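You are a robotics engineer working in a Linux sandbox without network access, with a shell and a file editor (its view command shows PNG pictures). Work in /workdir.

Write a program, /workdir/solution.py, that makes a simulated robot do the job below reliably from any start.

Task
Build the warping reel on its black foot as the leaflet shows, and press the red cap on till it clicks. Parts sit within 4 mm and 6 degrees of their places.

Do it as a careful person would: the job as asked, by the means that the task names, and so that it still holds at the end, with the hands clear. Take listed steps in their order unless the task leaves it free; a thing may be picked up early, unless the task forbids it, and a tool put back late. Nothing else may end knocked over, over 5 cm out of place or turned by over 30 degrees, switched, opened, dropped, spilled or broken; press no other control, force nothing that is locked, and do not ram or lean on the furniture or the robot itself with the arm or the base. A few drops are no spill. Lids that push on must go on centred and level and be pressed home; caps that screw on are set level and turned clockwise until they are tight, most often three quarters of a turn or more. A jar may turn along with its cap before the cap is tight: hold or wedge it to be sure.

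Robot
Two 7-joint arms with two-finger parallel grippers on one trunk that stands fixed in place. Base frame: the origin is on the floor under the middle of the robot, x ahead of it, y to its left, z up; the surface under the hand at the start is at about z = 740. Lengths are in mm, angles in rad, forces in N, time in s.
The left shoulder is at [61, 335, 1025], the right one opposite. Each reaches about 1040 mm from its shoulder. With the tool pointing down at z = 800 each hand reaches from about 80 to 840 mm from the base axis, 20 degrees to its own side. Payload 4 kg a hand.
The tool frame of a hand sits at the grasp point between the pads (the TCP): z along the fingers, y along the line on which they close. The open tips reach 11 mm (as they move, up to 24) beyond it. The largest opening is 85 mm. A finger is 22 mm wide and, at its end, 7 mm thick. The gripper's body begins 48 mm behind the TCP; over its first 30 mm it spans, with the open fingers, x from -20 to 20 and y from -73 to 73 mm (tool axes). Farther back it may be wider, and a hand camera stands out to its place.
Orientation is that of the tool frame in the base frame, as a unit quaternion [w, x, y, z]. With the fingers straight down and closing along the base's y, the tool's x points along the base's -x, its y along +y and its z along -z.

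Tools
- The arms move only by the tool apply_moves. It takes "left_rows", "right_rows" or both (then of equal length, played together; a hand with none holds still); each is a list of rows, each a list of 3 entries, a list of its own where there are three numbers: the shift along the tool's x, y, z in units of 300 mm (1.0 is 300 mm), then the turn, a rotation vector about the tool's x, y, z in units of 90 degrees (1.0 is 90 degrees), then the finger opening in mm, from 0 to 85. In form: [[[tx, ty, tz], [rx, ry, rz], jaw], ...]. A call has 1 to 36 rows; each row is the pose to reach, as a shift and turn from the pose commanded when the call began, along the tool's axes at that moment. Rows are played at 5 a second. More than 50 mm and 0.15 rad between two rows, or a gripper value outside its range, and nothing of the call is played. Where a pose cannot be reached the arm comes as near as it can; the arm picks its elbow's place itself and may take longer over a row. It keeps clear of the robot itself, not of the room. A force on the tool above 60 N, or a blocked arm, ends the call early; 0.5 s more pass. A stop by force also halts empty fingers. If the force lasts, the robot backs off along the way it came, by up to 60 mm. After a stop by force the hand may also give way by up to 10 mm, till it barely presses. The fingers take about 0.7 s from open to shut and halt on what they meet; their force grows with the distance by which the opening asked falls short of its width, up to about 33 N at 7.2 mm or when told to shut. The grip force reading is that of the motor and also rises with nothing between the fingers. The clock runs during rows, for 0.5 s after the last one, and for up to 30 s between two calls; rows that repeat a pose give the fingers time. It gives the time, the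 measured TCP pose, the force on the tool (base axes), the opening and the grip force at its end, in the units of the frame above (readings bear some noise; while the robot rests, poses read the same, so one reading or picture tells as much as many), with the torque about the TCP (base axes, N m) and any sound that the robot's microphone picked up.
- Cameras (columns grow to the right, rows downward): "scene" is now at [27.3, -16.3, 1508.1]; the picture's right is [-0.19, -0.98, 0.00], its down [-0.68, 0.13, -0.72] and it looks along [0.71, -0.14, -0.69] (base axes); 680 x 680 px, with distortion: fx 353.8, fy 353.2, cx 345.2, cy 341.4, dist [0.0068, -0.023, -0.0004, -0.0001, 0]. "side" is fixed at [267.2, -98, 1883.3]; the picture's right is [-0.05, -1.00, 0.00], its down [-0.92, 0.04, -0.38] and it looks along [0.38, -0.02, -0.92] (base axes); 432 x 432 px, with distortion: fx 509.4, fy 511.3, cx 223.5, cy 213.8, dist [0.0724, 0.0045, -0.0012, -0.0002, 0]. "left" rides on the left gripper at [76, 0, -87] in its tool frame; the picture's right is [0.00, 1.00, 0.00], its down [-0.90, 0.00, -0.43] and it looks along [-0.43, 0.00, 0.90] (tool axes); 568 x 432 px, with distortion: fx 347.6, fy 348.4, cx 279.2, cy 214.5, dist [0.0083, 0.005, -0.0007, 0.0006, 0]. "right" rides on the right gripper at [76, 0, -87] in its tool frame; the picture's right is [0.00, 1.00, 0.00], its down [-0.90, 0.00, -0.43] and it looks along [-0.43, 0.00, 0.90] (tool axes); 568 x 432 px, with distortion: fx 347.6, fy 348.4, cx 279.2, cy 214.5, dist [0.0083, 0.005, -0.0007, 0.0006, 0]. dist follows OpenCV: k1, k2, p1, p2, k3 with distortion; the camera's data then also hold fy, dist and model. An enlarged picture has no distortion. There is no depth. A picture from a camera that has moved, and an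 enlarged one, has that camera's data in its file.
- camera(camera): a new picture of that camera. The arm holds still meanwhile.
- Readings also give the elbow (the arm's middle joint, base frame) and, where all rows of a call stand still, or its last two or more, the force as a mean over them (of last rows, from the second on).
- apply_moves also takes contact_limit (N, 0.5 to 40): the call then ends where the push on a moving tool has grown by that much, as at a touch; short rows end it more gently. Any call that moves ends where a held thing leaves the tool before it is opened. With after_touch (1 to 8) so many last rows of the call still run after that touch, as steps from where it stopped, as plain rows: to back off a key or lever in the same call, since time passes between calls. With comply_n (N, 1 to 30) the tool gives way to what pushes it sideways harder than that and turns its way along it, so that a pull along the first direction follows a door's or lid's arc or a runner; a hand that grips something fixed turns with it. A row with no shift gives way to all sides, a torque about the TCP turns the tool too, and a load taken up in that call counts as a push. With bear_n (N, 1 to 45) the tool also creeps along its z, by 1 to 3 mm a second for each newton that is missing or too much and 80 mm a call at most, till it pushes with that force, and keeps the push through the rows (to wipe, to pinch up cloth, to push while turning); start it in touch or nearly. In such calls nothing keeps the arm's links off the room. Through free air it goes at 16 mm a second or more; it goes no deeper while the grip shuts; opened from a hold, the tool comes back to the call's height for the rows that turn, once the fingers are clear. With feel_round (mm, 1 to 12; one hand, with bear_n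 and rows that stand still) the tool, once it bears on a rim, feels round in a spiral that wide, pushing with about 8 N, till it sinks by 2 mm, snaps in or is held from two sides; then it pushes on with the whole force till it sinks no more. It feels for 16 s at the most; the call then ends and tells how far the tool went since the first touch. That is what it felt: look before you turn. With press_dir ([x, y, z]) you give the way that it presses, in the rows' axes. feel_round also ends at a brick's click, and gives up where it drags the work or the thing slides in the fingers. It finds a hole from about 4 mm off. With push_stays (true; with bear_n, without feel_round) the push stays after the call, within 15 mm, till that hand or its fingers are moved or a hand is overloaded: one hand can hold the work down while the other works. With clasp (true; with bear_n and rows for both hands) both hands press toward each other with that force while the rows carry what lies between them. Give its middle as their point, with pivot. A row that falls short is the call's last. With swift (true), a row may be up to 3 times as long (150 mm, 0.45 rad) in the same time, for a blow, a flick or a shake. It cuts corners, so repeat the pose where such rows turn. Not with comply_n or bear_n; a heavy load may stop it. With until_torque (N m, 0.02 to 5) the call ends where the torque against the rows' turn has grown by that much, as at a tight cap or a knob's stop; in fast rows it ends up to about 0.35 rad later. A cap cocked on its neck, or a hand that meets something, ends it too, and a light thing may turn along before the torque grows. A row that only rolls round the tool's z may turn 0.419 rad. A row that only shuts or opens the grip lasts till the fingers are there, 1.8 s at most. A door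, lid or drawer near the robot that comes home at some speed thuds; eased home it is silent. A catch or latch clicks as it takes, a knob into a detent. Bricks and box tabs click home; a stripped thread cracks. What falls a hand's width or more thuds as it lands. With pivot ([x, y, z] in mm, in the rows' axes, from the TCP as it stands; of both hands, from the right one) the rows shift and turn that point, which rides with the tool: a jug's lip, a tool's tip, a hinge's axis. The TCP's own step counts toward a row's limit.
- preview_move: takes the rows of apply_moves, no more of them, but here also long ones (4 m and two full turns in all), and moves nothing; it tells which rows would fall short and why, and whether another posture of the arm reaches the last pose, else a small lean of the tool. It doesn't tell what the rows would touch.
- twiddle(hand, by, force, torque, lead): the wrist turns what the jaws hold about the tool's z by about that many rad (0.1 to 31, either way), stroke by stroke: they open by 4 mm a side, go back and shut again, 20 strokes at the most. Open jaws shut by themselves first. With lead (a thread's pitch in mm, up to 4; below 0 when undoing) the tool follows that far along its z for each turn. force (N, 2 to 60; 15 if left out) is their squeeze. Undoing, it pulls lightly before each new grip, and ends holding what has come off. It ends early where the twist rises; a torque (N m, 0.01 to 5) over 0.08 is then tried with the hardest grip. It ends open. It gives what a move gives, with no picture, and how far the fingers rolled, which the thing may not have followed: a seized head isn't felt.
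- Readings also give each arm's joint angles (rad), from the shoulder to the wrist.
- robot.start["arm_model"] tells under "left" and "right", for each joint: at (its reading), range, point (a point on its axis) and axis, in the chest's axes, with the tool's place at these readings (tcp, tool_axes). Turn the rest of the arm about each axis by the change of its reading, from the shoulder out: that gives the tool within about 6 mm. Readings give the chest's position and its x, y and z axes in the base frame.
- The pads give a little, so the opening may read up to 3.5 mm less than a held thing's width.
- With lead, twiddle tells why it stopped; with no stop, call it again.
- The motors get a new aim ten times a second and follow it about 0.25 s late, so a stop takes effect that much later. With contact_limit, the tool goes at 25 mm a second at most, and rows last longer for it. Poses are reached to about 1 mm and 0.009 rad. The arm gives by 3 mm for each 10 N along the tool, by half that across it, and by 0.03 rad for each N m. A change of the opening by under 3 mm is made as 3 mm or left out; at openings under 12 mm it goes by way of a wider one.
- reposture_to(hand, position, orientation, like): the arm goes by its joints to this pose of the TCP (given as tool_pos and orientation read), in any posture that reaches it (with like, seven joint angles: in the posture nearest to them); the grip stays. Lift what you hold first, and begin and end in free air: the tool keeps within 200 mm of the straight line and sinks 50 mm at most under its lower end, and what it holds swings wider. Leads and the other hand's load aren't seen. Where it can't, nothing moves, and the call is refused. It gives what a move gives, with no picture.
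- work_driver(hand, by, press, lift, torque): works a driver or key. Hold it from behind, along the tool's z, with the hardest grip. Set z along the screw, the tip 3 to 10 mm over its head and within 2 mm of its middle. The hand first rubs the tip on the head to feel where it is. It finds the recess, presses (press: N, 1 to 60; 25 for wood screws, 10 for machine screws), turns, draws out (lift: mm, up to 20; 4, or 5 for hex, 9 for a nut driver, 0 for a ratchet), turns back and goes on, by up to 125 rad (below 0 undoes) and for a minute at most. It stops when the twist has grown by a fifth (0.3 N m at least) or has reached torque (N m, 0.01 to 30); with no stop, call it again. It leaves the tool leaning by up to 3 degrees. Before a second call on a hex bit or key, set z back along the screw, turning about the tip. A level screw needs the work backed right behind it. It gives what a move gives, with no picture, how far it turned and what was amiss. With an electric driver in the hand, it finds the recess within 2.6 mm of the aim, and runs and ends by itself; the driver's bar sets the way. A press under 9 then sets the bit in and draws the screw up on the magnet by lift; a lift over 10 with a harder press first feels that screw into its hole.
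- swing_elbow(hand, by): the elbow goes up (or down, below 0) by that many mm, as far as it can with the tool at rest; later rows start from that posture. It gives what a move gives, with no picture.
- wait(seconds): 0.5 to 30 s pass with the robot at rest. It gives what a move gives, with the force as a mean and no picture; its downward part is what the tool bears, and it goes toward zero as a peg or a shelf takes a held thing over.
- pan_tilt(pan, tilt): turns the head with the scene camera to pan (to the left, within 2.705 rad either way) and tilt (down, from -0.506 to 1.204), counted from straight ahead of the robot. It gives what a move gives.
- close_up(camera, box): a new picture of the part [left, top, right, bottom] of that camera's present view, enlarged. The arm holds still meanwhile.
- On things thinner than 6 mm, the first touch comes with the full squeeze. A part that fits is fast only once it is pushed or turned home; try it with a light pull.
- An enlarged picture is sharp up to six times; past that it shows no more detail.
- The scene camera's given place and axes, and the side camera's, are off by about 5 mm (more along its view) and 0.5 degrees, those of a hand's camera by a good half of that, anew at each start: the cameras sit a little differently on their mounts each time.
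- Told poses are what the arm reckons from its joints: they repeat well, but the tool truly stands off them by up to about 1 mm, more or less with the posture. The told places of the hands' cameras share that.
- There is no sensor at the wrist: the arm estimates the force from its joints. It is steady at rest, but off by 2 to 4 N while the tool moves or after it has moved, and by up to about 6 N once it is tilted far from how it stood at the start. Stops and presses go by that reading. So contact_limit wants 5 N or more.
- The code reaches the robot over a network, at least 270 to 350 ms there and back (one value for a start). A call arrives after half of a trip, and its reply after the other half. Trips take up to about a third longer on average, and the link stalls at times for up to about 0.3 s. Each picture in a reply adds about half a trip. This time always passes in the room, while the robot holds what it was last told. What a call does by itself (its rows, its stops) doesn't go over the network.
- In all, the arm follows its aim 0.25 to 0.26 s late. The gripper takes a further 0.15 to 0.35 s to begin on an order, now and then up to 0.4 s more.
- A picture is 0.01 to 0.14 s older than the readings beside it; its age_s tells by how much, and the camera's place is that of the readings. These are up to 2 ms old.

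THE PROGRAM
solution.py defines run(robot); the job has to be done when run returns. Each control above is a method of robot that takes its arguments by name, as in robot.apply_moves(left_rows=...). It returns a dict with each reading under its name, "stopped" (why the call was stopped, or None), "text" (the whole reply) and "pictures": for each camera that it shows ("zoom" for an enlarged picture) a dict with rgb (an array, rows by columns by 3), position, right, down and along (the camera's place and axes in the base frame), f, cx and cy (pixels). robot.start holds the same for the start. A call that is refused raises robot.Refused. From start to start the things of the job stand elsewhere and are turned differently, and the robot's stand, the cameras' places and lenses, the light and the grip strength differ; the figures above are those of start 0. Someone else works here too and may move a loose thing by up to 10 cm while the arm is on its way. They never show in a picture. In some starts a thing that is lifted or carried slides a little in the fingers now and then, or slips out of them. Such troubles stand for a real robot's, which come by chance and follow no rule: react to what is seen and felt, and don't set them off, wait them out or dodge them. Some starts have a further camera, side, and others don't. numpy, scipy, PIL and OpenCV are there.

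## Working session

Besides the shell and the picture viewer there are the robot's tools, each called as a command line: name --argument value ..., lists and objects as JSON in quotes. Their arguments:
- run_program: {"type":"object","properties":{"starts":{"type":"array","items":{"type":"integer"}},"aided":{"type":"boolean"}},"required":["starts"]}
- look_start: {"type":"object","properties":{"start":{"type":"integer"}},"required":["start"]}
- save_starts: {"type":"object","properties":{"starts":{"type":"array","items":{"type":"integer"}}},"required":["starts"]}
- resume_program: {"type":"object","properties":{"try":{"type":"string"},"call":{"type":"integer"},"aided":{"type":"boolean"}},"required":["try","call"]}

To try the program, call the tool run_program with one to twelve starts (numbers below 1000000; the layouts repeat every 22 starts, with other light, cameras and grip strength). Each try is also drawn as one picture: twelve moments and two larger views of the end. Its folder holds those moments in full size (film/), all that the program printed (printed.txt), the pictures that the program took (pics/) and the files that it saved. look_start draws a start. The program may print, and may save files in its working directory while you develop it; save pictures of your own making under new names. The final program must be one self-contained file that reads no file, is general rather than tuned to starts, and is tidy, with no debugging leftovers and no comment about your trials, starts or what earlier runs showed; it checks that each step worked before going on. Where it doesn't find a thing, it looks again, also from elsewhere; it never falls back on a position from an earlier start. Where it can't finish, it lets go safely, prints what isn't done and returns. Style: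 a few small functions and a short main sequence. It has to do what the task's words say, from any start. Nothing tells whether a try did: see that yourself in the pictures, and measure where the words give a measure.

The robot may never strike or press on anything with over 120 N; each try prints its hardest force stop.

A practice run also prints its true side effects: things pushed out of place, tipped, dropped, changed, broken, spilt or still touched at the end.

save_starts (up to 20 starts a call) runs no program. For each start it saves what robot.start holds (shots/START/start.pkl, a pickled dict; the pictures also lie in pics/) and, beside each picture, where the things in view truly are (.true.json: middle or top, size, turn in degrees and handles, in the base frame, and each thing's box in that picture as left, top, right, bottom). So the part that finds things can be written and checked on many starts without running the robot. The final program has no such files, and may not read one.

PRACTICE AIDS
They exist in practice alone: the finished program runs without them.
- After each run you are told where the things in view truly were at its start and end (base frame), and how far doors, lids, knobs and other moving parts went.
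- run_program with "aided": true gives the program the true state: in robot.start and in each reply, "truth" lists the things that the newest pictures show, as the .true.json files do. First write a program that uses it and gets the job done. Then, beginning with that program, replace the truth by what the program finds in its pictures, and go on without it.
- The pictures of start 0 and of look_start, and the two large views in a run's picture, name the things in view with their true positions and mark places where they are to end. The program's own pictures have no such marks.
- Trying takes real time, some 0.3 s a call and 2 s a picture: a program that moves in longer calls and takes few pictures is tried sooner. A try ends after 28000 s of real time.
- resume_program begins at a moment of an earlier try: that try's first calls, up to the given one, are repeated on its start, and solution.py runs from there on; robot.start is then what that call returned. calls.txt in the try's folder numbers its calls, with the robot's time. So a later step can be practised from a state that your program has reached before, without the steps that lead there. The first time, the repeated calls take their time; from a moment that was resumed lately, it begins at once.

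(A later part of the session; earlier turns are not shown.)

run_program --starts '[26,234,244,247,253,227,252,231]'

```text
start 26: the program ran to its end; ended at 745 s after 299 calls; force stops 0; side effects: none; picture: runs/031_start26/film.png
truly, at the start (base frame, mm): reel foot middle [668.0, 32.0, 841.0], turned -169.0 degrees; cross arm middle [708.0, 211.0, 755.0], turned 4.0 degrees; cross arm middle [704.0, 267.0, 755.0], turned 4.0 degrees; cross arm middle [700.0, 323.0, 755.0], turned 4.0 degrees; cross arm middle [696.0, 379.0, 755.0], turned 4.0 degrees; reel stave middle [733.0, -242.0, 824.0], turned -101.0 degrees; reel stave middle [722.0, -301.0, 824.0], turned -101.0 degrees; reel stave middle [790.0, -253.0, 824.0], turned -101.0 degrees; reel stave middle [779.0, -312.0, 824.0], turned -101.0 degrees; white bearing ring middle [620.0, -218.0, 750.0], turned 111.0 degrees; red end cap middle [594.0, -327.0, 753.0], turned -116.0 degrees; arm board middle [702.0, 295.0, 743.0], turned -86.0 degrees
truly, at the end (base frame, mm): reel foot middle [668.0, 32.0, 841.0], turned -169.0 degrees; cross arm middle [669.0, 32.0, 783.0], turned -70.0 degrees; cross arm middle [669.0, 32.0, 783.0], turned 20.0 degrees; cross arm middle [669.0, 32.0, 921.0], turned -70.0 degrees; cross arm middle [669.0, 32.0, 921.0], turned 20.0 degrees; reel stave middle [708.0, -76.0, 852.0], turned -82.0 degrees; reel stave middle [777.0, 72.0, 852.0], turned -75.0 degrees; reel stave middle [630.0, 140.0, 852.0], turned -61.0 degrees; reel stave middle [561.0, -7.0, 852.0], turned -75.0 degrees; white bearing ring middle [669.0, 32.0, 770.0], turned 172.0 degrees; red end cap middle [668.0, 32.0, 941.0], turned -86.0 degrees; blue towel middle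 [640.0, 567.0, 766.0], its own corners [[584.0, 480.0, 749.0], [617.0, 535.0, 741.0], [675.0, 650.0, 741.0], [580.0, 530.0, 754.0]], 16% lying open
1.6, 740.0] yaw 0.0 lean [0.0, 0.0] True 0.72
[636s #257]    fit measure_seat x [667.9, 31.7, 740.0] yaw 0.0 lean [-0.0, 0.0] True 0.67
[636s #257] seat [667.9  31.7 921. ] at [606.6, 41.6, 983.0] head 21 tilt 35 [1.33, 0.803, 1.121, 1.452, -0.328, 0.843, -0.719]
[640s #258] over: off [ 0.1  0.2 37.7]
[651s #260]    PRESS {'contact_limit': 16} [617.9  13.3 953.4] [618.1  12.7 953. ] [-2.0, -1.5, 1.3] None
[658s #261]    PRESS {'contact_limit': 16} [617.9  13.3 945.6] [617.5  13.1 945.5] [-2.6, 1.1, 0.4] None
[660s #262] lowered: True off [ 0.2 -0.2  0.3] [-3.4, -0.4, 3.2]
[664s #265]    seated? cross arm [669.2, 31.7, 921.7] yaw 19.7 lean [-0.2, -0.2] DOWN 0.85 1.0
[674s #268]    fit follow_foot foot [667.1, 33.6, 740.0] yaw -0.0 lean [-0.0, 0.0] True 0.66
[674s #268]    upright? True 1 [706. -74.] 0.76 lean [0.2 0.1] 0.76 glint [1.03]
[674s #268]    upright? True 1 [628. 142.] 0.8 lean [-1.7 -0.2] 0.8 glint [1.01]
[674s #268]    upright? True 1 [776.  75.] 0.75 lean [ 2.9 -0.3] 0.77 glint [1.02]
[674s #268]    upright? True 1 [560.  -7.] 0.82 lean [-1.3  0.2] 0.82 glint [1.01]
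[683s #272]    fit inspect rack [717.7, -267.6, 740.0] yaw -10.4 lean [-0.0, 0.0] True 0.81
[683s #272] scan 2 cap sure
[683s #272]       cap [593.4, -323.6, 753.4] yaw -179.9 lean [-29.0, 2.8] True 0.67
[683s #272]    CPU scan 1.7
[683s #272] TAKE cap [593.4, -323.6, 753.4] yaw -179.9 lean [-29.0, 2.8] at [578.9, -322.1, 766.6] head -6 tilt 49
[688s #274]    fit take cap [593.1, -322.7, 753.5] yaw -179.8 lean [-29.3, 2.8] True 0.82
[701s #281] took right 22.1 at [578.7, -321.2, 812.8] head -6 tilt 49 [0.026, 0.771, -0.115, 2.389, -0.276, -0.897, 0.099]
[712s #285] held cap [642.9, 26.0, 964.5] yaw -149.9 lean [0.0, 1.2] moved [-2.   1.4  0.1] [-1.1  0.4  0. ] 0.74
[712s #285]    fit follow_foot foot [666.9, 33.4, 740.0] yaw 0.0 lean [-0.0, 0.0] True 0.82
[712s #285]    fit measure_seat x [667.3, 32.8, 740.0] yaw -0.0 lean [-0.0, 0.0] True 0.77
[712s #285] seat [667.3  32.8 941. ] at [639.1, 22.1, 982.9] head 25 tilt 20 [0.909, 0.75, 0.714, 1.15, -0.532, 1.051, 0.199]
[722s #291] over: off [-0.1 -0.6 17.4]
[725s #292] lowered: True off [-0.1  0.6  0.8] [1.3, -0.9, 0.6]
[725s #293]    SOUND 'heard' snap ['heard: snap']
[727s #293]    PRESS {'bear_n': 14} [663.5  28.3 957.8] [662.8  29.5 958.7] [-4.8, -1.4, 12.8] None
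[729s #294]    PRESS {'bear_n': 2} [662.8  29.5 958.7] [662.8  29.7 958.7] [-1.6, 0.3, 1.8] None
[733s #296]    let go [ 0.3 -0.9 -2.9]
[745s #299] END wall 1513 cpu 68

start 234: the program ran to its end; ended at 401 s after 135 calls; force stops 0; side effects: wr arm1 is still touched; picture: runs/031_start234/film.png
truly, at the start (base frame, mm): reel foot middle [692.0, -118.0, 841.0], turned -45.0 degrees; cross arm middle [714.0, 106.0, 755.0], turned 0.0 degrees; cross arm middle [714.0, 162.0, 755.0], turned 0.0 degrees; cross arm middle [713.0, 218.0, 755.0], turned 0.0 degrees; cross arm middle [713.0, 274.0, 755.0], turned 0.0 degrees; reel stave middle [710.0, -330.0, 824.0], turned -90.0 degrees; reel stave middle [710.0, -390.0, 824.0], turned -90.0 degrees; reel stave middle [768.0, -330.0, 824.0], turned -90.0 degrees; reel stave middle [768.0, -390.0, 824.0], turned -90.0 degrees; white bearing ring middle [711.0, -451.0, 748.0], turned -21.0 degrees; red end cap middle [817.0, -364.0, 749.0], turned -86.0 degrees
truly, at the end (base frame, mm): reel foot middle [692.0, -118.0, 841.0], turned -45.0 degrees; cross arm middle [691.0, -119.0, 783.0], turned -80.0 degrees; cross arm middle [692.0, -7.0, 968.0], turned 4.0 degrees; cross arm middle [713.0, 218.0, 755.0], turned 0.0 degrees; cross arm middle [713.0, 274.0, 755.0], turned 0.0 degrees; reel stave middle [710.0, -330.0, 824.0], turned -90.0 degrees; reel stave middle [710.0, -390.0, 824.0], turned -90.0 degrees; reel stave middle [768.0, -330.0, 824.0], turned -90.0 degrees; reel stave middle [768.0, -390.0, 824.0], turned -90.0 degrees; white bearing ring middle [692.0, -118.0, 770.0], turned -52.0 degrees; red end cap middle [817.0, -364.0, 749.0], turned -86.0 degrees; arm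 board middle [714.0, 190.0, 743.0], turned -90.0 degrees; warping reel leaflet middle [960.0, -123.0, 873.0], turned -89.0 degrees; stave rack middle [700.0, -360.0, 752.0], turned -90.0 degrees
.81, -0.82, -0.83, -0.85, -0.54, -0.54, -0.54, -0.54, -0.54, -0.54, -0.55, -0.54, -0.54, -0.54, -0.54, -0.54, -0.54, -0.54] now -0.18 [1.267, 1.389, 2.047, 1.368, 1.625, -1.457, -3.063]
the left hand was held up on its way
[370s #125]    MISSED left [ 28.3 -85.   14.7] [-2.2  0.2  4.1] [1.269, 1.389, 2.047, 1.367, 1.625, -1.456, -3.067] at [633.4, -88.0, 983.1] head 10 tilt 35 7
[376s #127]    MISSED left [ 27.3 -84.   14.4] [-2.2  0.2  4.1] [1.264, 1.403, 2.07, 1.367, 1.606, -1.478, -3.068] at [633.4, -88.0, 983.1] head 10 tilt 35 7
[376s #127] TROUBLE the left hand was held up on its way
[376s #127]    CPU travel 6.2
[376s #127]    travel left [-0.55, -0.54, -0.54, -0.54, -0.54, -0.55, -0.54, -0.55, -0.55, -0.55, -0.55, -0.54, -0.54, -0.55, -0.54, -0.54, -0.56, -0.55, -0.55, -0.54, -0.54, -0.54, -0.54, -0.55, -0.54, -0.55, -0.55, -0.54, -0.54, -0.55, -0.54, -0.54, -0.56, -0.55, -0.54, -0.54] now -0.21 [1.264, 1.403, 2.07, 1.367, 1.606, -1.478, -3.068]
the left hand was held up on its way
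[382s #129]    MISSED left [ 299.7 -194.6  -30.2] [ 2.9  0.  -3.2] [1.272, 1.408, 2.084, 1.374, 1.599, -1.491, -3.063] at [417.0, -199.9, 792.1] head 0 tilt 35 32
[389s #131]    MISSED left [ 294.8 -190.7  -32.3] [ 2.9  0.  -3.2] [1.286, 1.41, 2.084, 1.381, 1.604, -1.489, -3.07] at [417.0, -199.9, 792.1] head 0 tilt 35 31
[389s #131] TROUBLE the left hand was held up on its way
[389s #131]    CPU travel 7.2
[389s #131]    travel left [-0.56, -0.56, -0.56, -0.56, -0.56, -0.65, -0.57, -0.56, -0.56, -0.57, -0.56, -0.56, -0.63, -0.57, -0.57, -0.56, -0.57, -0.56, -0.66, -0.58, -0.58, -0.56, -0.58, -0.56, -0.56, -0.64] now -0.22 [1.286, 1.41, 2.084, 1.381, 1.604, -1.489, -3.07]
the left hand was held up on its way
[395s #133]    MISSED left [ 43.5 -81.9  25.7] [-2.7  0.   4.9] [1.285, 1.419, 2.098, 1.384, 1.588, -1.503, -3.063] at [602.3, -98.8, 983.1] head 10 tilt 35 7
[400s #135]    MISSED left [ 42.2 -80.9  25.5] [-2.7  0.   4.9] [1.288, 1.421, 2.098, 1.384, 1.59, -1.503, -3.065] at [602.3, -98.8, 983.1] head 10 tilt 35 7
[400s #135] TROUBLE the left hand was held up on its way
[400s #135]    CPU travel 6.9
[400s #135]    travel left [-0.55, -0.55, -0.55, -0.55, -0.55, -0.55, -0.55, -0.55, -0.55, -0.55, -0.55, -0.55, -0.55, -0.56, -0.55, -0.55, -0.55, -0.55, -0.55, -0.55, -0.55, -0.55, -0.55, -0.55, -0.55, -0.55, -0.55, -0.55, -0.55, -0.55, -0.55, -0.57, -0.55, -0.55, -0.55, -0.55] now -0.24 [1.288, 1.421, 2.098, 1.384, 1.59, -1.503, -3.065]
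[400s #135] END wall 602 cpu 84

start 244: the program ran to its end; ended at 1026 s after 399 calls; force stops 0; side effects: wr cap is still touched; picture: runs/031_start244/film.png
truly, at the start (base frame, mm): reel foot middle [649.0, -178.0, 841.0], turned -119.0 degrees; cross arm middle [701.0, 38.0, 755.0], turned 174.0 degrees; cross arm middle [711.0, 110.0, 755.0], turned -4.0 degrees; cross arm middle [715.0, 166.0, 755.0], turned -4.0 degrees; cross arm middle [718.0, 222.0, 755.0], turned -4.0 degrees; reel stave middle [714.0, -378.0, 824.0], turned -102.0 degrees; reel stave middle [702.0, -436.0, 824.0], turned -102.0 degrees; reel stave middle [771.0, -390.0, 824.0], turned -102.0 degrees; reel stave middle [758.0, -448.0, 824.0], turned -102.0 degrees; white bearing ring middle [638.0, -353.0, 750.0], turned -102.0 degrees; red end cap middle [596.0, -402.0, 755.0], turned -25.0 degrees; stave rack middle [698.0, -405.0, 752.0], turned -102.0 degrees
truly, at the end (base frame, mm): reel foot middle [649.0, -177.0, 841.0], turned -119.0 degrees; cross arm middle [649.0, -177.0, 783.0], turned 96.0 degrees; cross arm middle [649.0, -177.0, 783.0], turned 6.0 degrees; cross arm middle [650.0, -178.0, 921.0], turned -84.0 degrees; cross arm middle [649.0, -177.0, 921.0], turned 6.0 degrees; reel stave middle [661.0, -292.0, 852.0], turned -90.0 degrees; reel stave middle [764.0, -166.0, 852.0], turned -56.0 degrees; reel stave middle [637.0, -63.0, 852.0], turned -68.0 degrees; reel stave middle [535.0, -189.0, 852.0], turned -56.0 degrees; white bearing ring middle [650.0, -177.0, 770.0], turned -73.0 degrees; red end cap middle [647.0, -161.0, 953.0], turned 172.0 degrees; stave rack middle [698.0, -405.0, 752.0], turned -102.0 degrees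; warping reel leaflet middle [960.0, -150.0, 873.0], turned -90.0 degrees; blue towel middle [640.0, 416.0, 766.0], its own corners [[584.0, 330.0, 749.0], [617.0, 385.0, 741.0], [675.0, 500.0, 741.0], [580.0, 380.0, 754.0]], 16% lying open; arm board middle [713.0, 138.0, 743.0], turned -94.0 degrees
ped in row 4 (right hand): the force on the tool changed by as much as was asked; the commanded pose now l
[971s #380]    held at [ 640.7 -164.3  946.3] [-1.8, 2.2, -1.7]
[971s #380] lowered: True off [0.5 0.2 5.3] [-1.8, 2.2, -1.7]
[973s #381]    PRESS {'bear_n': 14} [ 630.4 -167.   960.9] [ 630.5 -166.9  960.6] [-8.7, 0.6, 14.1] [-5.6, 8.6, -10.5]
[975s #382]    PRESS {'bear_n': 22} [ 630.5 -166.9  960.6] [ 630.4 -166.9  960.4] [-12.0, 0.6, 21.9] [-5.6, 8.6, -10.5]
[977s #383]    PRESS {'bear_n': 30} [ 630.4 -166.9  960.4] [ 630.2 -166.9  960.1] [-14.2, -0.3, 29.9] [-5.6, 8.6, -10.5]
[979s #384]    PRESS {'bear_n': 2} [ 630.2 -166.9  960.1] [ 630.8 -167.1  961.1] [-3.5, 0.2, 1.7] [-5.6, 8.6, -10.5]
[982s #386] TROUBLE the cap doesn't go home
the cap doesn't go home
[982s #386] TROUBLE there is no place to put the cap down
there is no place to put the cap down
[984s #389] held cap [619.2, -183.9, 962.6] yaw -44.8 lean [0.1, 0.2] moved [-0.2 -0.3 -0. ] [-0.  -0.   0.1] 0.56
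[984s #389]    fit follow_foot foot [648.2, -176.6, 740.0] yaw 0.0 lean [0.0, -0.0] True 0.76
[984s #389]    fit measure_seat x [648.4, -176.5, 740.1] yaw -0.0 lean [0.0, 0.0] True 0.8
[984s #389] seat [ 648.4 -176.5  941. ] at [609.6, -187.1, 977.4] head 14 tilt 43 [0.295, 0.319, 0.065, 2.03, -0.693, 0.056, 0.684]
[992s #393] over: off [ 0.1 -0.2 17.9]
[992s #394]    stopped: stopped in row 6 (right hand): the force on the tool changed by as much as was asked; the commanded pose now l
[994s #394]    held at [ 648.9 -177.1  957. ] [0.9, 0.7, -1.6]
[1012s #395]    PRESS {'bear_n': 9, 'feel_round': 2} [ 639.2 -180.4  971.7] [ 638.7 -177.3  971.5] [-1.8, 2.0, 4.7] [-0.2, 2.9, 0.1]
[1012s #396]    stopped: stopped in row 4 (right hand): the force on the tool changed by as much as was asked; the commanded pose now l
[1013s #396]    held at [ 648.6 -175.3  957.3] [-0.1, 0.5, -0.9]
[1013s #397]    stopped: stopped in row 6 (right hand): it sank and bears again, or is held from two sides; the commanded pose is now t
[1023s #397]    PRESS {'bear_n': 9, 'feel_round': 3} [ 638.9 -178.6  972. ] [ 633.8 -164.3  965. ] [-2.2, -1.0, -2.2] [-5.6, 14.0, -6.7]
[1023s #398]    stopped: stopped in row 4 (right hand): the force on the tool changed by as much as was asked; the commanded pose now l
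[1024s #398]    held at [ 644.4 -161.4  951.2] [-0.3, -1.4, -2.7]
[1024s #398] lowered: False off [ 0.8 -0.1 10.2] [-0.3, -1.4, -2.7]
[1026s #399] TROUBLE the cap doesn't go home
[1026s #399] END wall 2278 cpu 114

start 247: the program ran to its end; ended at 755 s after 298 calls; force stops 0; side effects: none; picture: runs/031_start247/film.png
truly, at the start (base frame, mm): reel foot middle [671.0, -93.0, 841.0], turned -18.0 degrees; cross arm middle [660.0, 56.0, 755.0], turned 0.0 degrees; cross arm middle [660.0, 112.0, 755.0], turned 0.0 degrees; cross arm middle [660.0, 168.0, 755.0], turned 0.0 degrees; cross arm middle [660.0, 224.0, 755.0], turned 0.0 degrees; reel stave middle [660.0, -380.0, 824.0], turned -90.0 degrees; reel stave middle [660.0, -440.0, 824.0], turned -90.0 degrees; reel stave middle [718.0, -380.0, 824.0], turned -90.0 degrees; reel stave middle [718.0, -440.0, 824.0], turned -90.0 degrees; white bearing ring middle [541.0, -351.0, 749.0], turned -60.0 degrees; red end cap middle [768.0, -447.0, 749.0], turned 110.0 degrees; blue towel middle [590.0, 416.0, 766.0], its own corners [[534.0, 330.0, 749.0], [567.0, 385.0, 741.0], [625.0, 500.0, 741.0], [530.0, 380.0, 754.0]], 16% lying open; stave rack middle [650.0, -410.0, 752.0], turned -90.0 degrees
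truly, at the end (base frame, mm): reel foot middle [671.0, -93.0, 841.0], turned -18.0 degrees; cross arm middle [672.0, -93.0, 783.0], turned -65.0 degrees; cross arm middle [671.0, -93.0, 783.0], turned 25.0 degrees; cross arm middle [672.0, -93.0, 921.0], turned -65.0 degrees; cross arm middle [671.0, -93.0, 921.0], turned 25.0 degrees; reel stave middle [720.0, -197.0, 852.0], turned -59.0 degrees; reel stave middle [775.0, -44.0, 852.0], turned -56.0 degrees; reel stave middle [624.0, 12.0, 852.0], turned -53.0 degrees; reel stave middle [567.0, -142.0, 852.0], turned -60.0 degrees; white bearing ring middle [671.0, -93.0, 770.0], turned 17.0 degrees; red end cap middle [671.0, -93.0, 941.0], turned 140.0 degrees; blue towel middle [590.0, 416.0, 766.0], its own corners [[534.0, 330.0, 749.0], [567.0, 385.0, 741.0], [625.0, 500.0, 741.0], [530.0, 380.0, 754.0]], 16% lying open; stave rack middle [650.0, -410.0, 752.0], turned -90.0 degrees
follow_foot foot [671.0, -93.5, 740.0] yaw -0.0 lean [-0.0, -0.0] True 0.63
[686s #267]    upright? True 1 [ 718. -198.] 0.79 lean [ 0.6 -0.5] 0.84 glint [1.02]
[686s #267]    upright? True 1 [623.  12.] 0.83 lean [-0.2 -0.7] 0.83 glint [1.01]
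[686s #267]    upright? True 1 [776. -45.] 0.83 lean [ 0.6 -0.8] 0.82 glint [0.99]
[686s #267]    upright? True 1 [ 566. -141.] 0.81 lean [ 0.  -0.4] 0.81 glint [1.01]
[686s #268]    fit follow_foot foot [670.9, -93.5, 740.0] yaw 0.0 lean [-0.0, -0.0] True 0.68
[686s #268] scan 1 cross arm 
[686s #268] scan 1 bearing ring 
[686s #268] scan 1 cap 
[686s #268]       cap [758.9, -441.1, 751.0] yaw 0.0 lean [0.0, 0.0] False 0.55
[686s #268] scan 1 stave 
[686s #268]       rack [646.0, -407.7, 740.0] yaw -0.5 lean [0.0, -0.0] False 0.82
[698s #272]    fit inspect rack [649.3, -409.7, 740.0] yaw -0.1 lean [0.0, -0.0] True 0.81
[698s #272] scan 2 cap sure
[698s #272]       cap [767.6, -446.9, 749.3] yaw -0.0 lean [-0.0, 0.2] True 0.83
[698s #272]    CPU scan 1.7
[698s #272] TAKE cap [767.6, -446.9, 749.3] yaw -0.0 lean [-0.0, 0.2] at [764.2, -446.7, 767.9] head -2 tilt 20
[703s #274]    fit take cap [767.4, -446.9, 749.4] yaw 0.0 lean [-0.2, 0.2] True 0.84
[713s #279] took right 22.0 at [763.8, -446.7, 813.2] head -1 tilt 20 [-0.213, 0.948, -0.054, 1.187, -0.012, 0.658, 0.175]
[724s #283] held cap [650.1, -102.6, 963.2] yaw 30.0 lean [-0.1, -0.3] moved [0.2 1.1 0.2] [ 0.5  0.2 -0. ] 0.7
[724s #283]    fit follow_foot foot [670.7, -93.6, 740.0] yaw -0.0 lean [-0.0, -0.0] True 0.82
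[724s #283]    fit measure_seat x [671.2, -93.0, 740.0] yaw 0.0 lean [0.0, 0.0] True 0.83
[724s #283] seat [671.2 -93.  941. ] at [647.1, -105.1, 982.1] head 29 tilt 20 [0.227, 0.583, -0.195, 1.34, 0.091, 0.88, 0.084]
[735s #289] over: off [ 0.  -0.  18.5]
[738s #290] lowered: True off [ 0.4 -0.2  1.6] [-1.9, 0.5, 7.4]
[740s #291]    PRESS {'bear_n': 14} [668.2 -95.4 958.4] [668.6 -95.5 961.1] [-4.3, -0.4, 13.2] None
[740s #292]    SOUND 'heard' snap ['heard: snap']
[742s #292]    PRESS {'bear_n': 22} [668.6 -95.5 961.1] [668.3 -95.5 960. ] [-6.6, -1.7, 22.0] None
[744s #293]    PRESS {'bear_n': 2} [668.3 -95.5 960. ] [668.5 -95.5 960.1] [0.6, 1.5, 1.2] None
[754s #297]    MISSED right [ 4.5 -0.8 -6.7] [-0.8 -0.5 -0.4] [-0.384, 0.091, 0.237, 1.827, -0.038, 0.974, 0.117] at [400.0, -560.0, 1030.0] head -30 tilt 15 19
[755s #298]    travel right [1.46, 1.65] now 1.67 [-0.396, 0.089, 0.243, 1.855, -0.066, 0.946, 0.14]
[755s #298] END wall 1433 cpu 85

start 253: the program ran to its end; ended at 1511 s after 545 calls; force stops 0; side effects: none; picture: runs/031_start253/film.png
truly, at the start (base frame, mm): reel foot middle [661.0, 52.0, 841.0], turned 31.0 degrees; cross arm middle [653.0, 235.0, 755.0], turned 8.0 degrees; cross arm middle [710.0, 312.0, 755.0], turned 0.0 degrees; cross arm middle [710.0, 368.0, 755.0], turned 0.0 degrees; cross arm middle [710.0, 424.0, 755.0], turned 0.0 degrees; reel stave middle [710.0, -180.0, 824.0], turned -90.0 degrees; reel stave middle [710.0, -240.0, 824.0], turned -90.0 degrees; reel stave middle [768.0, -180.0, 824.0], turned -90.0 degrees; reel stave middle [768.0, -240.0, 824.0], turned -90.0 degrees; white bearing ring middle [588.0, -169.0, 749.0], turned -56.0 degrees; red end cap middle [666.0, -300.0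, 752.0], turned -178.0 degrees; arm board middle [710.0, 340.0, 743.0], turned -90.0 degrees
truly, at the end (base frame, mm): reel foot middle [661.0, 52.0, 841.0], turned 31.0 degrees; cross arm middle [661.0, 52.0, 783.0], turned -70.0 degrees; cross arm middle [661.0, 52.0, 783.0], turned 20.0 degrees; cross arm middle [661.0, 52.0, 921.0], turned -70.0 degrees; cross arm middle [662.0, 52.0, 921.0], turned 20.0 degrees; reel stave middle [701.0, -56.0, 852.0], turned -101.0 degrees; reel stave middle [769.0, 91.0, 852.0], turned 13.0 degrees; reel stave middle [622.0, 160.0, 852.0], turned -51.0 degrees; reel stave middle [554.0, 13.0, 852.0], turned 9.0 degrees; white bearing ring middle [661.0, 52.0, 770.0], turned -11.0 degrees; red end cap middle [661.0, 52.0, 941.0], turned -137.0 degrees; blue towel middle [640.0, 616.0, 766.0], its own corners [[584.0, 530.0, 749.0], [617.0, 585.0, 741.0], [675.0, 700.0, 741.0], [580.0, 580.0, 754.0]], 16% lying open
.8, 3.7]
[1402s #504]    seated? cross arm [663.3, 51.6, 922.1] yaw 19.8 lean [-0.0, -0.1] DOWN 0.81 1.0
[1412s #507]    fit follow_foot foot [660.0, 52.1, 740.0] yaw 0.0 lean [0.0, -0.0] True 0.58
[1412s #507]    upright? True 1 [624. 161.] 0.81 lean [-11.2  -3.1] 0.45 glint [1.01]
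[1412s #507]    upright? True 1 [768.  92.] 0.8 lean [12.8  1.9] 0.52 glint [0.99]
[1412s #507]    upright? True 1 [552.  12.] 0.85 lean [-3.2 -0.2] 0.71 glint [1.01]
[1412s #507]    upright? False 1 [697. -58.] 0.68 lean [-5.8  0.3] 0.57 glint [0.36]
[1421s #511]    upright? True 2 [697. -58.] 0.78 lean [7.5 1.7] 0.47 glint [0.98, 0.81]
[1429s #515]    fit inspect rack [701.0, -213.7, 740.0] yaw 0.3 lean [-0.0, 0.0] False 0.0
[1429s #515] scan 2 cap sure
[1429s #515]       cap [466.5, -200.8, 751.2] yaw 179.8 lean [-86.5, 0.5] True 0.75
[1429s #515]    CPU scan 1.5
[1429s #515] TAKE cap [466.5, -200.8, 751.2] yaw 179.8 lean [-86.5, 0.5] at [454.4, -200.7, 768.4] head 179 tilt 32
[1454s #520]    fit take cap [467.6, -201.7, 750.6] yaw -179.4 lean [-86.6, -0.3] True 0.81
[1466s #526] took left 21.6 at [455.4, -201.3, 813.5] head -180 tilt 31 [0.831, 1.045, -0.667, 1.304, 1.293, 1.129, 1.225]
[1479s #528]    CPU travel 1.9
[1479s #530] held cap [627.9, 70.7, 965.2] yaw -30.3 lean [0.7, 0.4] moved [-0.1 -0.1 -0.1] [-0.3  0.7 -0. ] 0.76
[1479s #530]    fit follow_foot foot [664.3, 52.5, 740.0] yaw -0.0 lean [0.0, -0.0] True 0.64
[1479s #530]    fit measure_seat x [664.3, 52.3, 740.0] yaw 0.0 lean [-0.0, -0.0] True 0.72
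[1479s #530] seat [664.3  52.3 941. ] at [613.3, 79.5, 978.4] head -30 tilt 55 [0.358, 0.417, 0.016, 2.093, 0.468, -0.358, -0.346]
[1489s #536] over: off [ 0.1  0.5 17.8]
[1489s #537]    stopped: stopped in row 10 (left hand): the force on the tool changed by as much as was asked; the commanded pose now l
[1492s #537]    held at [664.1  52.2 943.6] [-1.4, -0.7, 1.4]
[1492s #537] lowered: True off [-0.2 -0.   2.6] [-1.4, -0.7, 1.4]
[1492s #538]    SOUND 'heard' snap ['heard: snap']
[1494s #538]    PRESS {'bear_n': 14} [649.2  60.8 956.6] [648.8  60.8 955.2] [-6.5, 2.1, 13.9] None
[1497s #539]    PRESS {'bear_n': 2} [648.8  60.8 955.2] [648.9  60.7 955.4] [-1.1, -1.0, 3.1] None
[1507s #543]    MISSED left [ 5.2  1.9 -6.9] [ 0.7 -0.6  0.5] [-1.223, 0.147, -0.712, 1.799, 0.129, 0.983, -0.045] at [400.0, 560.0, 1030.0] head 30 tilt 15 21
[1508s #544]    travel left [1.23, 1.52] now 1.58 [-1.241, 0.14, -0.707, 1.836, 0.105, 0.941, -0.03]
[1511s #545] END wall 3196 cpu 228

start 227: the program ran to its end; ended at 708 s after 285 calls; force stops 0; side effects: none; picture: runs/031_start227/film.png
truly, at the start (base frame, mm): reel foot middle [634.0, 35.0, 841.0], turned 57.0 degrees; cross arm middle [631.0, 232.0, 755.0], turned 162.0 degrees; cross arm middle [653.0, 307.0, 755.0], turned -3.0 degrees; cross arm middle [656.0, 362.0, 755.0], turned -3.0 degrees; cross arm middle [660.0, 418.0, 755.0], turned -3.0 degrees; reel stave middle [660.0, -180.0, 824.0], turned -90.0 degrees; reel stave middle [660.0, -240.0, 824.0], turned -90.0 degrees; reel stave middle [718.0, -180.0, 824.0], turned -90.0 degrees; reel stave middle [718.0, -240.0, 824.0], turned -90.0 degrees; white bearing ring middle [704.0, -299.0, 748.0], turned 29.0 degrees; red end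 cap middle [746.0, -132.0, 755.0], turned 137.0 degrees; arm board middle [655.0, 335.0, 743.0], turned -93.0 degrees
truly, at the end (base frame, mm): reel foot middle [634.0, 35.0, 841.0], turned 57.0 degrees; cross arm middle [634.0, 35.0, 783.0], turned 110.0 degrees; cross arm middle [634.0, 35.0, 783.0], turned 20.0 degrees; cross arm middle [634.0, 35.0, 921.0], turned -70.0 degrees; cross arm middle [634.0, 35.0, 921.0], turned 20.0 degrees; reel stave middle [674.0, -72.0, 852.0], turned -67.0 degrees; reel stave middle [742.0, 74.0, 852.0], turned -63.0 degrees; reel stave middle [595.0, 143.0, 852.0], turned -58.0 degrees; reel stave middle [525.0, -3.0, 852.0], turned -59.0 degrees; white bearing ring middle [635.0, 35.0, 770.0], turned 2.0 degrees; red end cap middle [634.0, 35.0, 941.0], turned 122.0 degrees; blue towel middle [590.0, 616.0, 766.0], its own corners [[534.0, 530.0, 749.0], [567.0, 585.0, 741.0], [625.0, 700.0, 741.0], [530.0, 580.0, 754.0]], 16% lying open; arm board middle [655.0, 335.0, 743.0], turned -93.0 degrees
_foot foot [634.7, 34.7, 740.0] yaw -0.0 lean [-0.0, 0.0] True 0.68
[593s #241]    fit measure_seat x [634.6, 35.0, 740.0] yaw 0.0 lean [0.0, -0.0] True 0.66
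[593s #241] seat [634.6  35.  921. ] at [575.3, 46.7, 983.5] head 19 tilt 35 [1.426, 0.754, 1.162, 1.573, -0.318, 0.782, -0.703]
[604s #247] over: off [-0.2 -0.5 37.7]
[614s #249]    PRESS {'contact_limit': 16} [584.6  16.8 953.5] [584.6  17.8 953.3] [0.8, -2.1, -0.4] None
[622s #250]    PRESS {'contact_limit': 16} [584.6  16.8 945.4] [585.3  17.  945.5] [-3.0, -1.9, -0.7] None
[623s #251] lowered: True off [ 0.2  0.7 -0.2] [-0.9, -1.7, 2.0]
[627s #254]    seated? cross arm [633.7, 35.2, 922.7] yaw 19.8 lean [0.1, 0.2] DOWN 0.82 1.0
[640s #257]    fit follow_foot foot [634.2, 35.6, 740.0] yaw -0.0 lean [0.0, 0.0] True 0.6
[640s #257]    upright? True 1 [674. -73.] 0.72 lean [-2.5  0.6] 0.78 glint [0.95]
[640s #257]    upright? True 1 [594. 144.] 0.82 lean [-3.9 -0.8] 0.67 glint [1.03]
[640s #257]    upright? True 1 [743.  74.] 0.47 lean [ 0.1 -1.7] 0.46 glint [1.03]
[640s #257]    upright? True 1 [526.  -2.] 0.82 lean [-7.7  0.3] 0.55 glint [1.0]
[650s #261]    fit inspect rack [649.5, -210.0, 740.0] yaw 0.3 lean [0.0, 0.0] True 0.82
[650s #261] scan 2 cap sure
[650s #261]       cap [745.3, -131.4, 756.1] yaw -0.0 lean [-0.1, 0.1] True 0.78
[650s #261]    CPU scan 1.9
[650s #261] TAKE cap [745.3, -131.4, 756.1] yaw -0.0 lean [-0.1, 0.1] at [741.6, -136.5, 774.7] head 55 tilt 20
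[659s #263]    fit take cap [745.1, -131.7, 756.3] yaw 0.0 lean [-0.2, -0.2] True 0.76
[676s #273] took right 21.6 at [741.2, -137.5, 820.5] head 55 tilt 20 [0.075, 0.998, -0.213, 1.068, -0.091, 0.834, 0.841]
[684s #274]    CPU travel 1.9
[684s #276] held cap [618.3, 20.3, 965.2] yaw -15.2 lean [0.4, -0.0] moved [ 0.6 -0.6 -0.1] [-0.3  0.7 -0.1] 0.73
[684s #276]    fit follow_foot foot [633.7, 34.9, 740.0] yaw -0.0 lean [0.0, -0.0] True 0.83
[684s #276]    fit measure_seat x [633.5, 34.7, 740.0] yaw 0.0 lean [-0.0, 0.0] True 0.86
[684s #276] seat [633.5  34.7 941. ] at [612.5, 16.7, 984.3] head 40 tilt 20 [0.49, 0.625, -0.079, 1.246, -0.003, 0.92, 0.152]
[689s #278] over: off [ 0.2  0.1 17.8]
[692s #279] lowered: True off [0.1 0.5 2.2] [-1.6, 0.0, 5.0]
[692s #280]    SOUND 'heard' snap ['heard: snap']
[694s #280]    PRESS {'bear_n': 14} [627.6  31.1 958.5] [627.5  31.  961.1] [-4.7, -2.8, 13.2] None
[696s #281]    PRESS {'bear_n': 2} [627.5  31.  961.1] [627.7  31.1 961.2] [-0.3, 0.2, 1.6] None
[708s #285] END wall 1408 cpu 71

start 252: the program ran to its end; ended at 799 s after 320 calls; force stops 0; side effects: none; picture: runs/031_start252/film.png
truly, at the start (base frame, mm): 
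truly, at the end (base frame, mm): reel foot middle [599.0, -145.0, 841.0], turned 160.0 degrees; cross arm middle [598.0, -145.0, 783.0], turned -84.0 degrees; cross arm middle [598.0, -146.0, 783.0], turned 5.0 degrees; cross arm middle [599.0, -145.0, 921.0], turned -84.0 degrees; cross arm middle [599.0, -146.0, 921.0], turned 5.0 degrees; reel stave middle [610.0, -260.0, 852.0], turned -74.0 degrees; reel stave middle [713.0, -135.0, 852.0], turned -46.0 degrees; reel stave middle [586.0, -31.0, 852.0], turned -19.0 degrees; reel stave middle [484.0, -156.0, 852.0], turned 0.0 degrees; white bearing ring middle [599.0, -146.0, 770.0], turned -35.0 degrees; red end cap middle [599.0, -145.0, 941.0], turned -105.0 degrees; blue towel middle [540.0, 416.0, 766.0], its own corners [[484.0, 330.0, 749.0], [517.0, 385.0, 741.0], [575.0, 500.0, 741.0], [480.0, 380.0, 754.0]], 16% lying open; stave rack middle [623.0, -438.0, 752.0], turned -79.0 degrees
    fit measure_seat x [597.4, -145.0, 740.0] yaw -0.0 lean [0.0, -0.0] True 0.69
[706s #282] seat [ 597.4 -145.   921. ] at [542.0, -119.3, 982.6] head 5 tilt 35 [0.365, 0.29, -0.251, 1.953, 0.822, 0.489, -1.161]
[716s #288] over: off [ 0.4 -0.7 38.5]
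[726s #290]    PRESS {'contact_limit': 16} [ 543.8 -149.3  953. ] [ 543.5 -149.1  953. ] [4.2, -1.3, 0.5] None
[733s #291]    PRESS {'contact_limit': 16} [ 543.8 -149.3  944.6] [ 543.4 -149.   944.2] [3.9, -2.1, 0.9] None
[735s #292] lowered: True off [ 0.4  0.4 -0.7] [3.8, -3.7, 2.2]
[738s #295]    seated? cross arm [597.1, -145.4, 920.6] yaw 4.7 lean [0.2, 0.0] DOWN 0.87 1.0
[744s #297]    fit follow_foot foot [597.7, -145.2, 740.0] yaw 0.0 lean [-0.0, -0.0] True 0.63
[744s #297]    upright? True 1 [ 608. -260.] 0.79 lean [-3.   0.9] 0.69 glint [1.02]
[744s #297]    upright? True 1 [587. -31.] 0.76 lean [-1.8 -0.4] 0.76 glint [1.0]
[744s #297]    upright? True 1 [ 713. -136.] 0.69 lean [ 1.4 -0.7] 0.69 glint [1.03]
[744s #297]    upright? True 1 [ 482. -154.] 0.82 lean [-11.1   3.5] 0.51 glint [0.99]
[752s #301]    fit inspect rack [621.2, -437.4, 740.0] yaw 10.4 lean [-0.0, -0.0] True 0.84
[752s #301] scan 2 cap sure
[752s #301]       cap [599.8, -464.8, 755.3] yaw 0.0 lean [-0.7, 0.2] True 0.83
[752s #301]    CPU scan 1.6
[752s #301]    CPU plan 3.9
[752s #301] TAKE cap [599.8, -464.8, 755.3] yaw 0.0 lean [-0.7, 0.2] at [587.6, -468.2, 773.9] head 16 tilt 29
[760s #303]    fit take cap [600.0, -464.9, 755.3] yaw -0.0 lean [-1.1, 0.4] True 0.83
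[772s #310] took right 21.5 at [587.5, -468.3, 818.7] head 16 tilt 29 [-0.764, 0.726, -0.487, 1.923, -0.024, 0.155, 0.752]
[781s #311]    CPU travel 1.7
[781s #313] held cap [569.3, -152.7, 964.5] yaw -0.1 lean [1.1, -2.6] moved [-0.3  0.4 -0.2] [ 2.8  0.8 -0. ] 0.83
[781s #313]    fit follow_foot foot [597.6, -145.5, 740.0] yaw 0.0 lean [-0.0, 0.0] True 0.81
[781s #313]    fit measure_seat x [597.2, -145.3, 740.0] yaw 0.0 lean [-0.0, 0.0] True 0.9
[781s #313] seat [ 597.2 -145.3  941. ] at [557.7, -156.4, 983.2] head 16 tilt 28 [0.337, 0.29, -0.028, 1.857, 0.103, 0.517, -0.164]
[784s #314] over: off [ 0.  -0.1 18.3]
[787s #315] lowered: True off [0.  0.5 1.1] [2.0, -1.7, 5.4]
[787s #316]    SOUND 'heard' snap ['heard: snap']
[789s #316]    PRESS {'bear_n': 14} [ 585.3 -148.3  958.1] [ 585.  -148.1  958.9] [-2.2, -3.4, 14.2] None
[791s #317]    PRESS {'bear_n': 2} [ 585.  -148.1  958.9] [ 585.2 -148.2  959. ] [2.5, -0.9, 1.8] None
[799s #320] END wall 1563 cpu 102

start 231: the program ran to its end; ended at 944 s after 352 calls; force stops 0; side effects: none; picture: runs/031_start231/film.png
truly, at the start (base frame, mm): reel foot middle [661.0, 52.0, 841.0], turned 31.0 degrees; cross arm middle [653.0, 235.0, 755.0], turned 8.0 degrees; cross arm middle [710.0, 312.0, 755.0], turned 0.0 degrees; cross arm middle [710.0, 368.0, 755.0], turned 0.0 degrees; cross arm middle [710.0, 424.0, 755.0], turned 0.0 degrees; reel stave middle [710.0, -180.0, 824.0], turned -90.0 degrees; reel stave middle [710.0, -240.0, 824.0], turned -90.0 degrees; reel stave middle [768.0, -180.0, 824.0], turned -90.0 degrees; reel stave middle [768.0, -240.0, 824.0], turned -90.0 degrees; white bearing ring middle [588.0, -169.0, 749.0], turned -56.0 degrees; red end cap middle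 [666.0, -300.0, 752.0], turned -178.0 degrees; stave rack middle [700.0, -210.0, 752.0], turned -90.0 degrees; arm board middle [710.0, 340.0, 743.0], turned -90.0 degrees
truly, at the end (base frame, mm): reel foot middle [661.0, 52.0, 841.0], turned 31.0 degrees; cross arm middle [662.0, 52.0, 783.0], turned -69.0 degrees; cross arm middle [661.0, 52.0, 783.0], turned 21.0 degrees; cross arm middle [661.0, 52.0, 921.0], turned -69.0 degrees; cross arm middle [661.0, 52.0, 921.0], turned 21.0 degrees; reel stave middle [703.0, -55.0, 852.0], turned -81.0 degrees; reel stave middle [768.0, 94.0, 852.0], turned -83.0 degrees; reel stave middle [620.0, 159.0, 852.0], turned -58.0 degrees; reel stave middle [554.0, 11.0, 852.0], turned 100.0 degrees; white bearing ring middle [662.0, 52.0, 770.0], turned 10.0 degrees; red end cap middle [661.0, 52.0, 941.0], turned -122.0 degrees; blue towel middle [640.0, 617.0, 766.0], its own corners [[584.0, 530.0, 749.0], [617.0, 585.0, 741.0], [675.0, 700.0, 741.0], [580.0, 580.0, 754.0]], 16% lying open
t follow_foot foot [660.5, 52.2, 740.0] yaw -0.0 lean [-0.0, -0.0] True 0.67
[837s #308]    fit measure_seat x [660.5, 52.0, 740.0] yaw 0.0 lean [-0.0, -0.0] True 0.64
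[837s #308] seat [660.5  52.  921. ] at [597.6, 61.9, 982.6] head 21 tilt 35 [1.428, 0.929, 1.422, 1.538, -0.677, 0.902, -0.426]
[847s #314] over: off [ 0.4 -0.1 37.8]
[858s #316]    PRESS {'contact_limit': 16} [611.   33.1 953.6] [611.2  32.9 954.4] [-2.6, -0.6, -0.4] None
[866s #317]    PRESS {'contact_limit': 16} [611.   33.1 945.2] [610.5  33.  945.9] [-0.5, -0.8, -1.7] None
[867s #318] lowered: True off [ 0.  -0.1  0.6] [-2.4, 1.4, 1.5]
[872s #322]    seated? cross arm [659.5, 51.5, 922.8] yaw 21.1 lean [0.3, 0.2] DOWN 0.79 1.0
[883s #325]    fit follow_foot foot [660.7, 52.0, 740.0] yaw 0.0 lean [0.0, -0.0] True 0.61
[883s #325]    upright? True 1 [702. -57.] 0.77 lean [-1.9 -0. ] 0.79 glint [1.03]
[883s #325]    upright? True 1 [620. 160.] 0.83 lean [-2.1 -0.9] 0.81 glint [1.03]
[883s #325]    upright? True 1 [769.  93.] 0.74 lean [8.1 0.8] 0.64 glint [1.04]
[883s #325]    upright? True 1 [552.  11.] 0.8 lean [-0.3 -0.2] 0.8 glint [1.01]
[892s #329]    fit inspect rack [699.5, -209.8, 740.0] yaw -0.0 lean [-0.0, -0.0] True 0.78
[892s #329] scan 2 cap sure
[892s #329]       cap [665.4, -300.3, 752.6] yaw -119.2 lean [-0.0, -18.6] True 0.86
[892s #329]    CPU scan 1.8
[892s #329] TAKE cap [665.4, -300.3, 752.6] yaw -119.2 lean [-0.0, -18.6] at [659.9, -303.3, 771.3] head -31 tilt 19
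[898s #331]    fit take cap [665.8, -300.2, 752.9] yaw -119.4 lean [-0.1, -18.6] True 0.83
[911s #339] took right 21.6 at [660.2, -302.7, 816.7] head -32 tilt 19 [-0.147, 0.764, -0.188, 1.6, -0.035, 0.489, -0.52]
[922s #343] held cap [641.1, 41.2, 964.9] yaw -60.1 lean [-0.0, 0.2] moved [-0.6 -0.  -0.3] [-0.1 -0.   0. ] 0.69
[922s #343]    fit follow_foot foot [659.4, 52.0, 740.0] yaw 0.0 lean [-0.0, 0.0] True 0.78
[922s #343]    fit measure_seat x [660.5, 52.0, 740.0] yaw -0.0 lean [-0.0, 0.0] True 0.85
[922s #343] seat [660.5  52.  941. ] at [635.6, 38.1, 983.9] head 28 tilt 20 [0.457, 0.724, -0.269, 1.082, 0.271, 1.023, -0.251]
[928s #346] over: off [ 0.2 -0.  17.8]
[930s #347] lowered: True off [-0.5  0.2  1.7] [-2.8, 0.3, 4.2]
[930s #348]    SOUND 'heard' snap ['heard: snap']
[932s #348]    PRESS {'bear_n': 14} [655.   48.8 958.5] [654.5  48.7 960.2] [-5.8, -2.0, 13.3] None
[935s #349]    PRESS {'bear_n': 2} [654.5  48.7 960.2] [654.6  48.8 960.2] [-1.7, 1.0, 1.9] None
[944s #352] END wall 1780 cpu 181
```

```bash
cd /workdir; cat dev/brief2.sh; bash dev/brief2.sh 031 | grep "==\|TROUBLE" | cut -c1-150; cut -c1-260 runs/031_start234/printed.txt | sed -n 20,85p
```

```text
for d in runs/$1*/; do echo "== $d"; grep "^\[" $d/printed.txt | grep "TROUBLE\|stopped\|MISSED\|SOUND\|let go\|calib \|seated?.* 0\.[5-9][0-9]* [01]\.\|held \|lowered\|DROP\|END\|fit.*False\|PRESS" | grep -v "fit inspect" | sed 's/stopped in row/row/; s/: the force on the tool changed.*/ force/; s/; the commanded.*//; s/, .press_dir.*)\]}/}/; s/ yaw [-0-9.]* lean/ lean/' | cut -c1-140; done
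== runs/031_start227/
== runs/031_start231/
[128s #34] TROUBLE the bearing ring is not where it was
[543s #216] TROUBLE the stave slipped out of the fingers
[707s #257] TROUBLE the stave doesn't sit right
== runs/031_start234/
[288s #100] TROUBLE the cross arm slipped out of the fingers
[364s #123] TROUBLE the left hand was held up on its way
[376s #127] TROUBLE the left hand was held up on its way
[389s #131] TROUBLE the left hand was held up on its way
[400s #135] TROUBLE the left hand was held up on its way
== runs/031_start244/
[279s #99] TROUBLE the cross arm is not where it was
[505s #199] TROUBLE the stave doesn't sit right
[784s #325] TROUBLE the cap slipped out of the fingers
[922s #364] TROUBLE the cap doesn't go home
[982s #386] TROUBLE the cap doesn't go home
[982s #386] TROUBLE there is no place to put the cap down
[1026s #399] TROUBLE the cap doesn't go home
== runs/031_start247/
[280s #100] TROUBLE the cross arm slipped out of the fingers
== runs/031_start252/
[658s #261] TROUBLE the cross arm doesn't sit right
== runs/031_start253/
[683s #273] TROUBLE there is no cap that can be taken
[763s #288] TROUBLE the cap is not where it was
[946s #345] TROUBLE the cap doesn't go home
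[1177s #424] TROUBLE the cross arm is not where it was
[1229s #438] TROUBLE something is in the way of the fingers at the cross arm
== runs/031_start26/
[635s #254] TROUBLE the cross arm doesn't go home
[91s #25] calib right [-2.2   1.4   0.07] [ 0.17  0.02 -0.01] foot [692.0, -116.7, 740.0] yaw 0.0 lean [0.0, 0.0]
[104s #28]    fit follow_foot foot [698.9, -124.6, 740.0] yaw 0.0 lean [-0.0, -0.0] True 0.71
[104s #28] scan 1 cross arm 
[104s #28]       cross arm [723.6, 266.6, 755.0] yaw 0.4 lean [0.0, -0.0] DOWN False 0.86
[104s #28]       cross arm [723.6, 154.9, 755.0] yaw 0.4 lean [-0.0, -0.0] DOWN False 0.84
[104s #28]       cross arm [723.6, 210.7, 755.0] yaw 0.4 lean [0.0, 0.0] False 0.8
[104s #28]    CPU scan 2.5
[104s #28]    CPU find_rack 1.8
[104s #28] scan 1 bearing ring 
[104s #28]       bearing ring [713.6, -454.0, 751.0] yaw 0.0 lean [-0.0, -0.0] False 0.79
[104s #28] scan 1 cap 
[104s #28] scan 1 stave 
[104s #28]       stave [715.7, -334.8, 823.8] yaw -0.3 lean [-0.3, -0.2] False 0.66
[104s #28]       stave [773.4, -395.0, 823.8] yaw -0.3 lean [-0.3, -0.0] False 0.66
[104s #28]       stave [715.4, -394.7, 823.8] yaw -0.3 lean [-0.2, -0.0] False 0.63
[104s #28]       stave [773.7, -335.3, 823.9] yaw -0.3 lean [-0.3, -0.0] False 0.63
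[104s #28]       rack [705.6, -364.9, 740.0] yaw -0.3 lean [-0.0, -0.0] False 0.85
[117s #32]    fit inspect rack [700.4, -358.3, 740.0] yaw 0.3 lean [-0.0, -0.0] True 0.84
[117s #32] scan 2 bearing ring sure
[117s #32]       bearing ring [711.6, -450.0, 749.0] yaw 0.9 lean [0.9, -8.7] True 0.89
[117s #32]    CPU scan 1.5
[117s #32]    CPU plan 2.8
[117s #32] TAKE bearing ring [711.6, -450.0, 749.0] yaw 0.9 lean [0.9, -8.7] at [706.8, -458.7, 765.1] head 51 tilt 61
[124s #34]    fit take bearing ring [711.8, -450.3, 749.7] yaw 0.1 lean [0.5, -8.9] True 0.95
[137s #41] took right 52.6 at [706.4, -458.8, 810.7] head 50 tilt 62 [-1.054, 1.44, -1.04, 1.22, -0.059, 0.784, 1.592]
[145s #44] held bearing ring [637.5, -135.0, 958.8] yaw -30.0 lean [-0.6, -0.9] moved [-0.7  0.6  0.2] [ 0.8 -0.6  0. ] 0.94
[145s #44]    fit follow_foot foot [692.3, -117.1, 740.0] yaw 0.0 lean [0.0, 0.0] True 0.66
[145s #44]    fit measure_seat x [692.6, -116.7, 740.1] yaw -0.0 lean [0.0, 0.0] True 0.61
[145s #44] seat [ 692.6 -116.7  770. ] at [630.6, -138.4, 975.8] head 20 tilt 55 [-0.335, 0.592, -0.894, 2.1, -0.738, -0.517, 0.983]
[152s #48] over: off [ -0.3   0.2 183.9]
[152s #49]    stopped: stopped in row 14 (right hand): the force on the tool changed by as much as was asked; the commanded pose now 
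[156s #49]    held at [ 692.5 -116.8  936.3] [-1.5, 1.6, 0.3]
[169s #50]    PRESS {'bear_n': 9, 'feel_round': 2} [ 685.7 -120.   953.4] [ 686.  -120.5  872.5] [-3.8, 3.3, 1.9] None
[176s #53] lowered: True off [0.1 0.  1.6] [-6.6, 1.1, 5.8]
[181s #55]    let go [ 1.   0.2 -2.5]
[181s #56]    seated? bearing ring [692.5, -117.2, 771.5] yaw -30.0 lean [0.1, -0.1] 0.86 1.0
[206s #62]    fit inspect rack [700.4, -358.3, 740.0] yaw 0.3 lean [-0.0, -0.0] False 0.0
[206s #62] scan 2 cross arm sure
[206s #62]       cross arm [712.9, 162.3, 754.9] yaw 0.6 lean [0.3, -0.7] DOWN True 0.87
[206s #62]       cross arm [711.8, 274.4, 755.2] yaw 0.5 lean [0.3, -0.1] DOWN True 0.86
[206s #62]       cross arm [713.5, 106.1, 754.9] yaw 0.6 lean [-0.3, 1.0] True 0.82
[206s #62]       cross arm [712.4, 218.4, 754.7] yaw 0.6 lean [-0.4, -0.1] True 0.81
[206s #62]    CPU scan 7.6
[206s #62] TAKE cross arm [713.5, 106.1, 754.9] yaw 0.6 lean [-0.3, 1.0] at [660.5, 105.9, 772.9] head 1 tilt 35
[216s #64]    fit take cross arm [713.0, 106.2, 754.8] yaw 0.6 lean [-0.2, 0.9] True 0.83
[228s #71] took left 26.1 at [659.8, 106.0, 817.9] head 1 tilt 35 [0.737, 0.796, 0.394, 1.761, 0.176, 0.079, -0.717]
[236s #74] held cross arm [721.7, -112.6, 964.5] yaw -79.9 lean [-0.0, -0.1] moved [-0.9 -0.2 -0.5] [0.1 0.  0.1] 0.88
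[236s #74]    fit follow_foot foot [690.2, -117.8, 740.0] yaw 0.0 lean [-0.0, 0.0] True 0.78
[236s #74]    fit measure_seat x [690.3, -117.6, 740.0] yaw 0.0 lean [0.0, 0.0] True 0.64
[236s #74] seat [ 690.3 -117.6  783. ] at [713.3, -60.3, 983.9] head -80 tilt 35 [0.066, 1.143, -1.141, 0.679, 0.562, 1.199, 0.78]
[245s #80] over: off [  0.5   0.9 175.9]
[261s #85] lowered: True off [-0.1 -0.1 -0.5] [0.4, -0.2, -0.8]
[264s #88]    seated? cross arm [690.3, -117.7, 783.8] yaw -80.1 lean [0.1, -0.0] 0.77 1.0
[264s #88] TAKE cross arm [712.9, 162.3, 754.9] yaw 0.6 lean [0.3, -0.7] DOWN at [659.8, 161.9, 772.8] head 1 tilt 35
[273s #90]    fit take cross arm [712.4, 162.2, 754.9] yaw 0.6 lean [0.4, -0.7] DOWN True 0.9
[287s #100]    stopped: stopped in row 5 (left hand): the held thing left the tool; the commanded pose is now the measured one
[288s #100] TROUBLE the cross arm slipped out of the fingers
[288s #100] took left 0.0 at [659.0, 161.7, 818.2] head 0 tilt 35 [0.609, 0.756, 0.353, 1.845, 1.105, -0.009, -1.538]
the cross arm slipped out of the fingers
[294s #102]    fit follow_foot foot [692.0, -116.9, 740.0] yaw 0.0 lean [-0.0, -0.0] True 0.67
[294s #102]    seated? cross arm [688.9, -114.5, 800.6] yaw -73.4 lean [-0.2, 0.2] DOWN 0.41 0.75
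[294s #102] scan 1 cross arm 
[294s #102]       cross arm [716.7, 274.6, 755.0] yaw 0.4 lean [-0.0, -0.0] DOWN False 0.86
[294s #102]       cross arm [716.4, 162.8, 755.0] yaw 0.6 lean [-0.0, -0.0] DOWN False 0.84
[294s #102]       cross arm [716.7, 218.7, 755.0] yaw 0.4 lean [0.0, 0.0] False 0.8
[294s #102]    CPU scan 3.9
```

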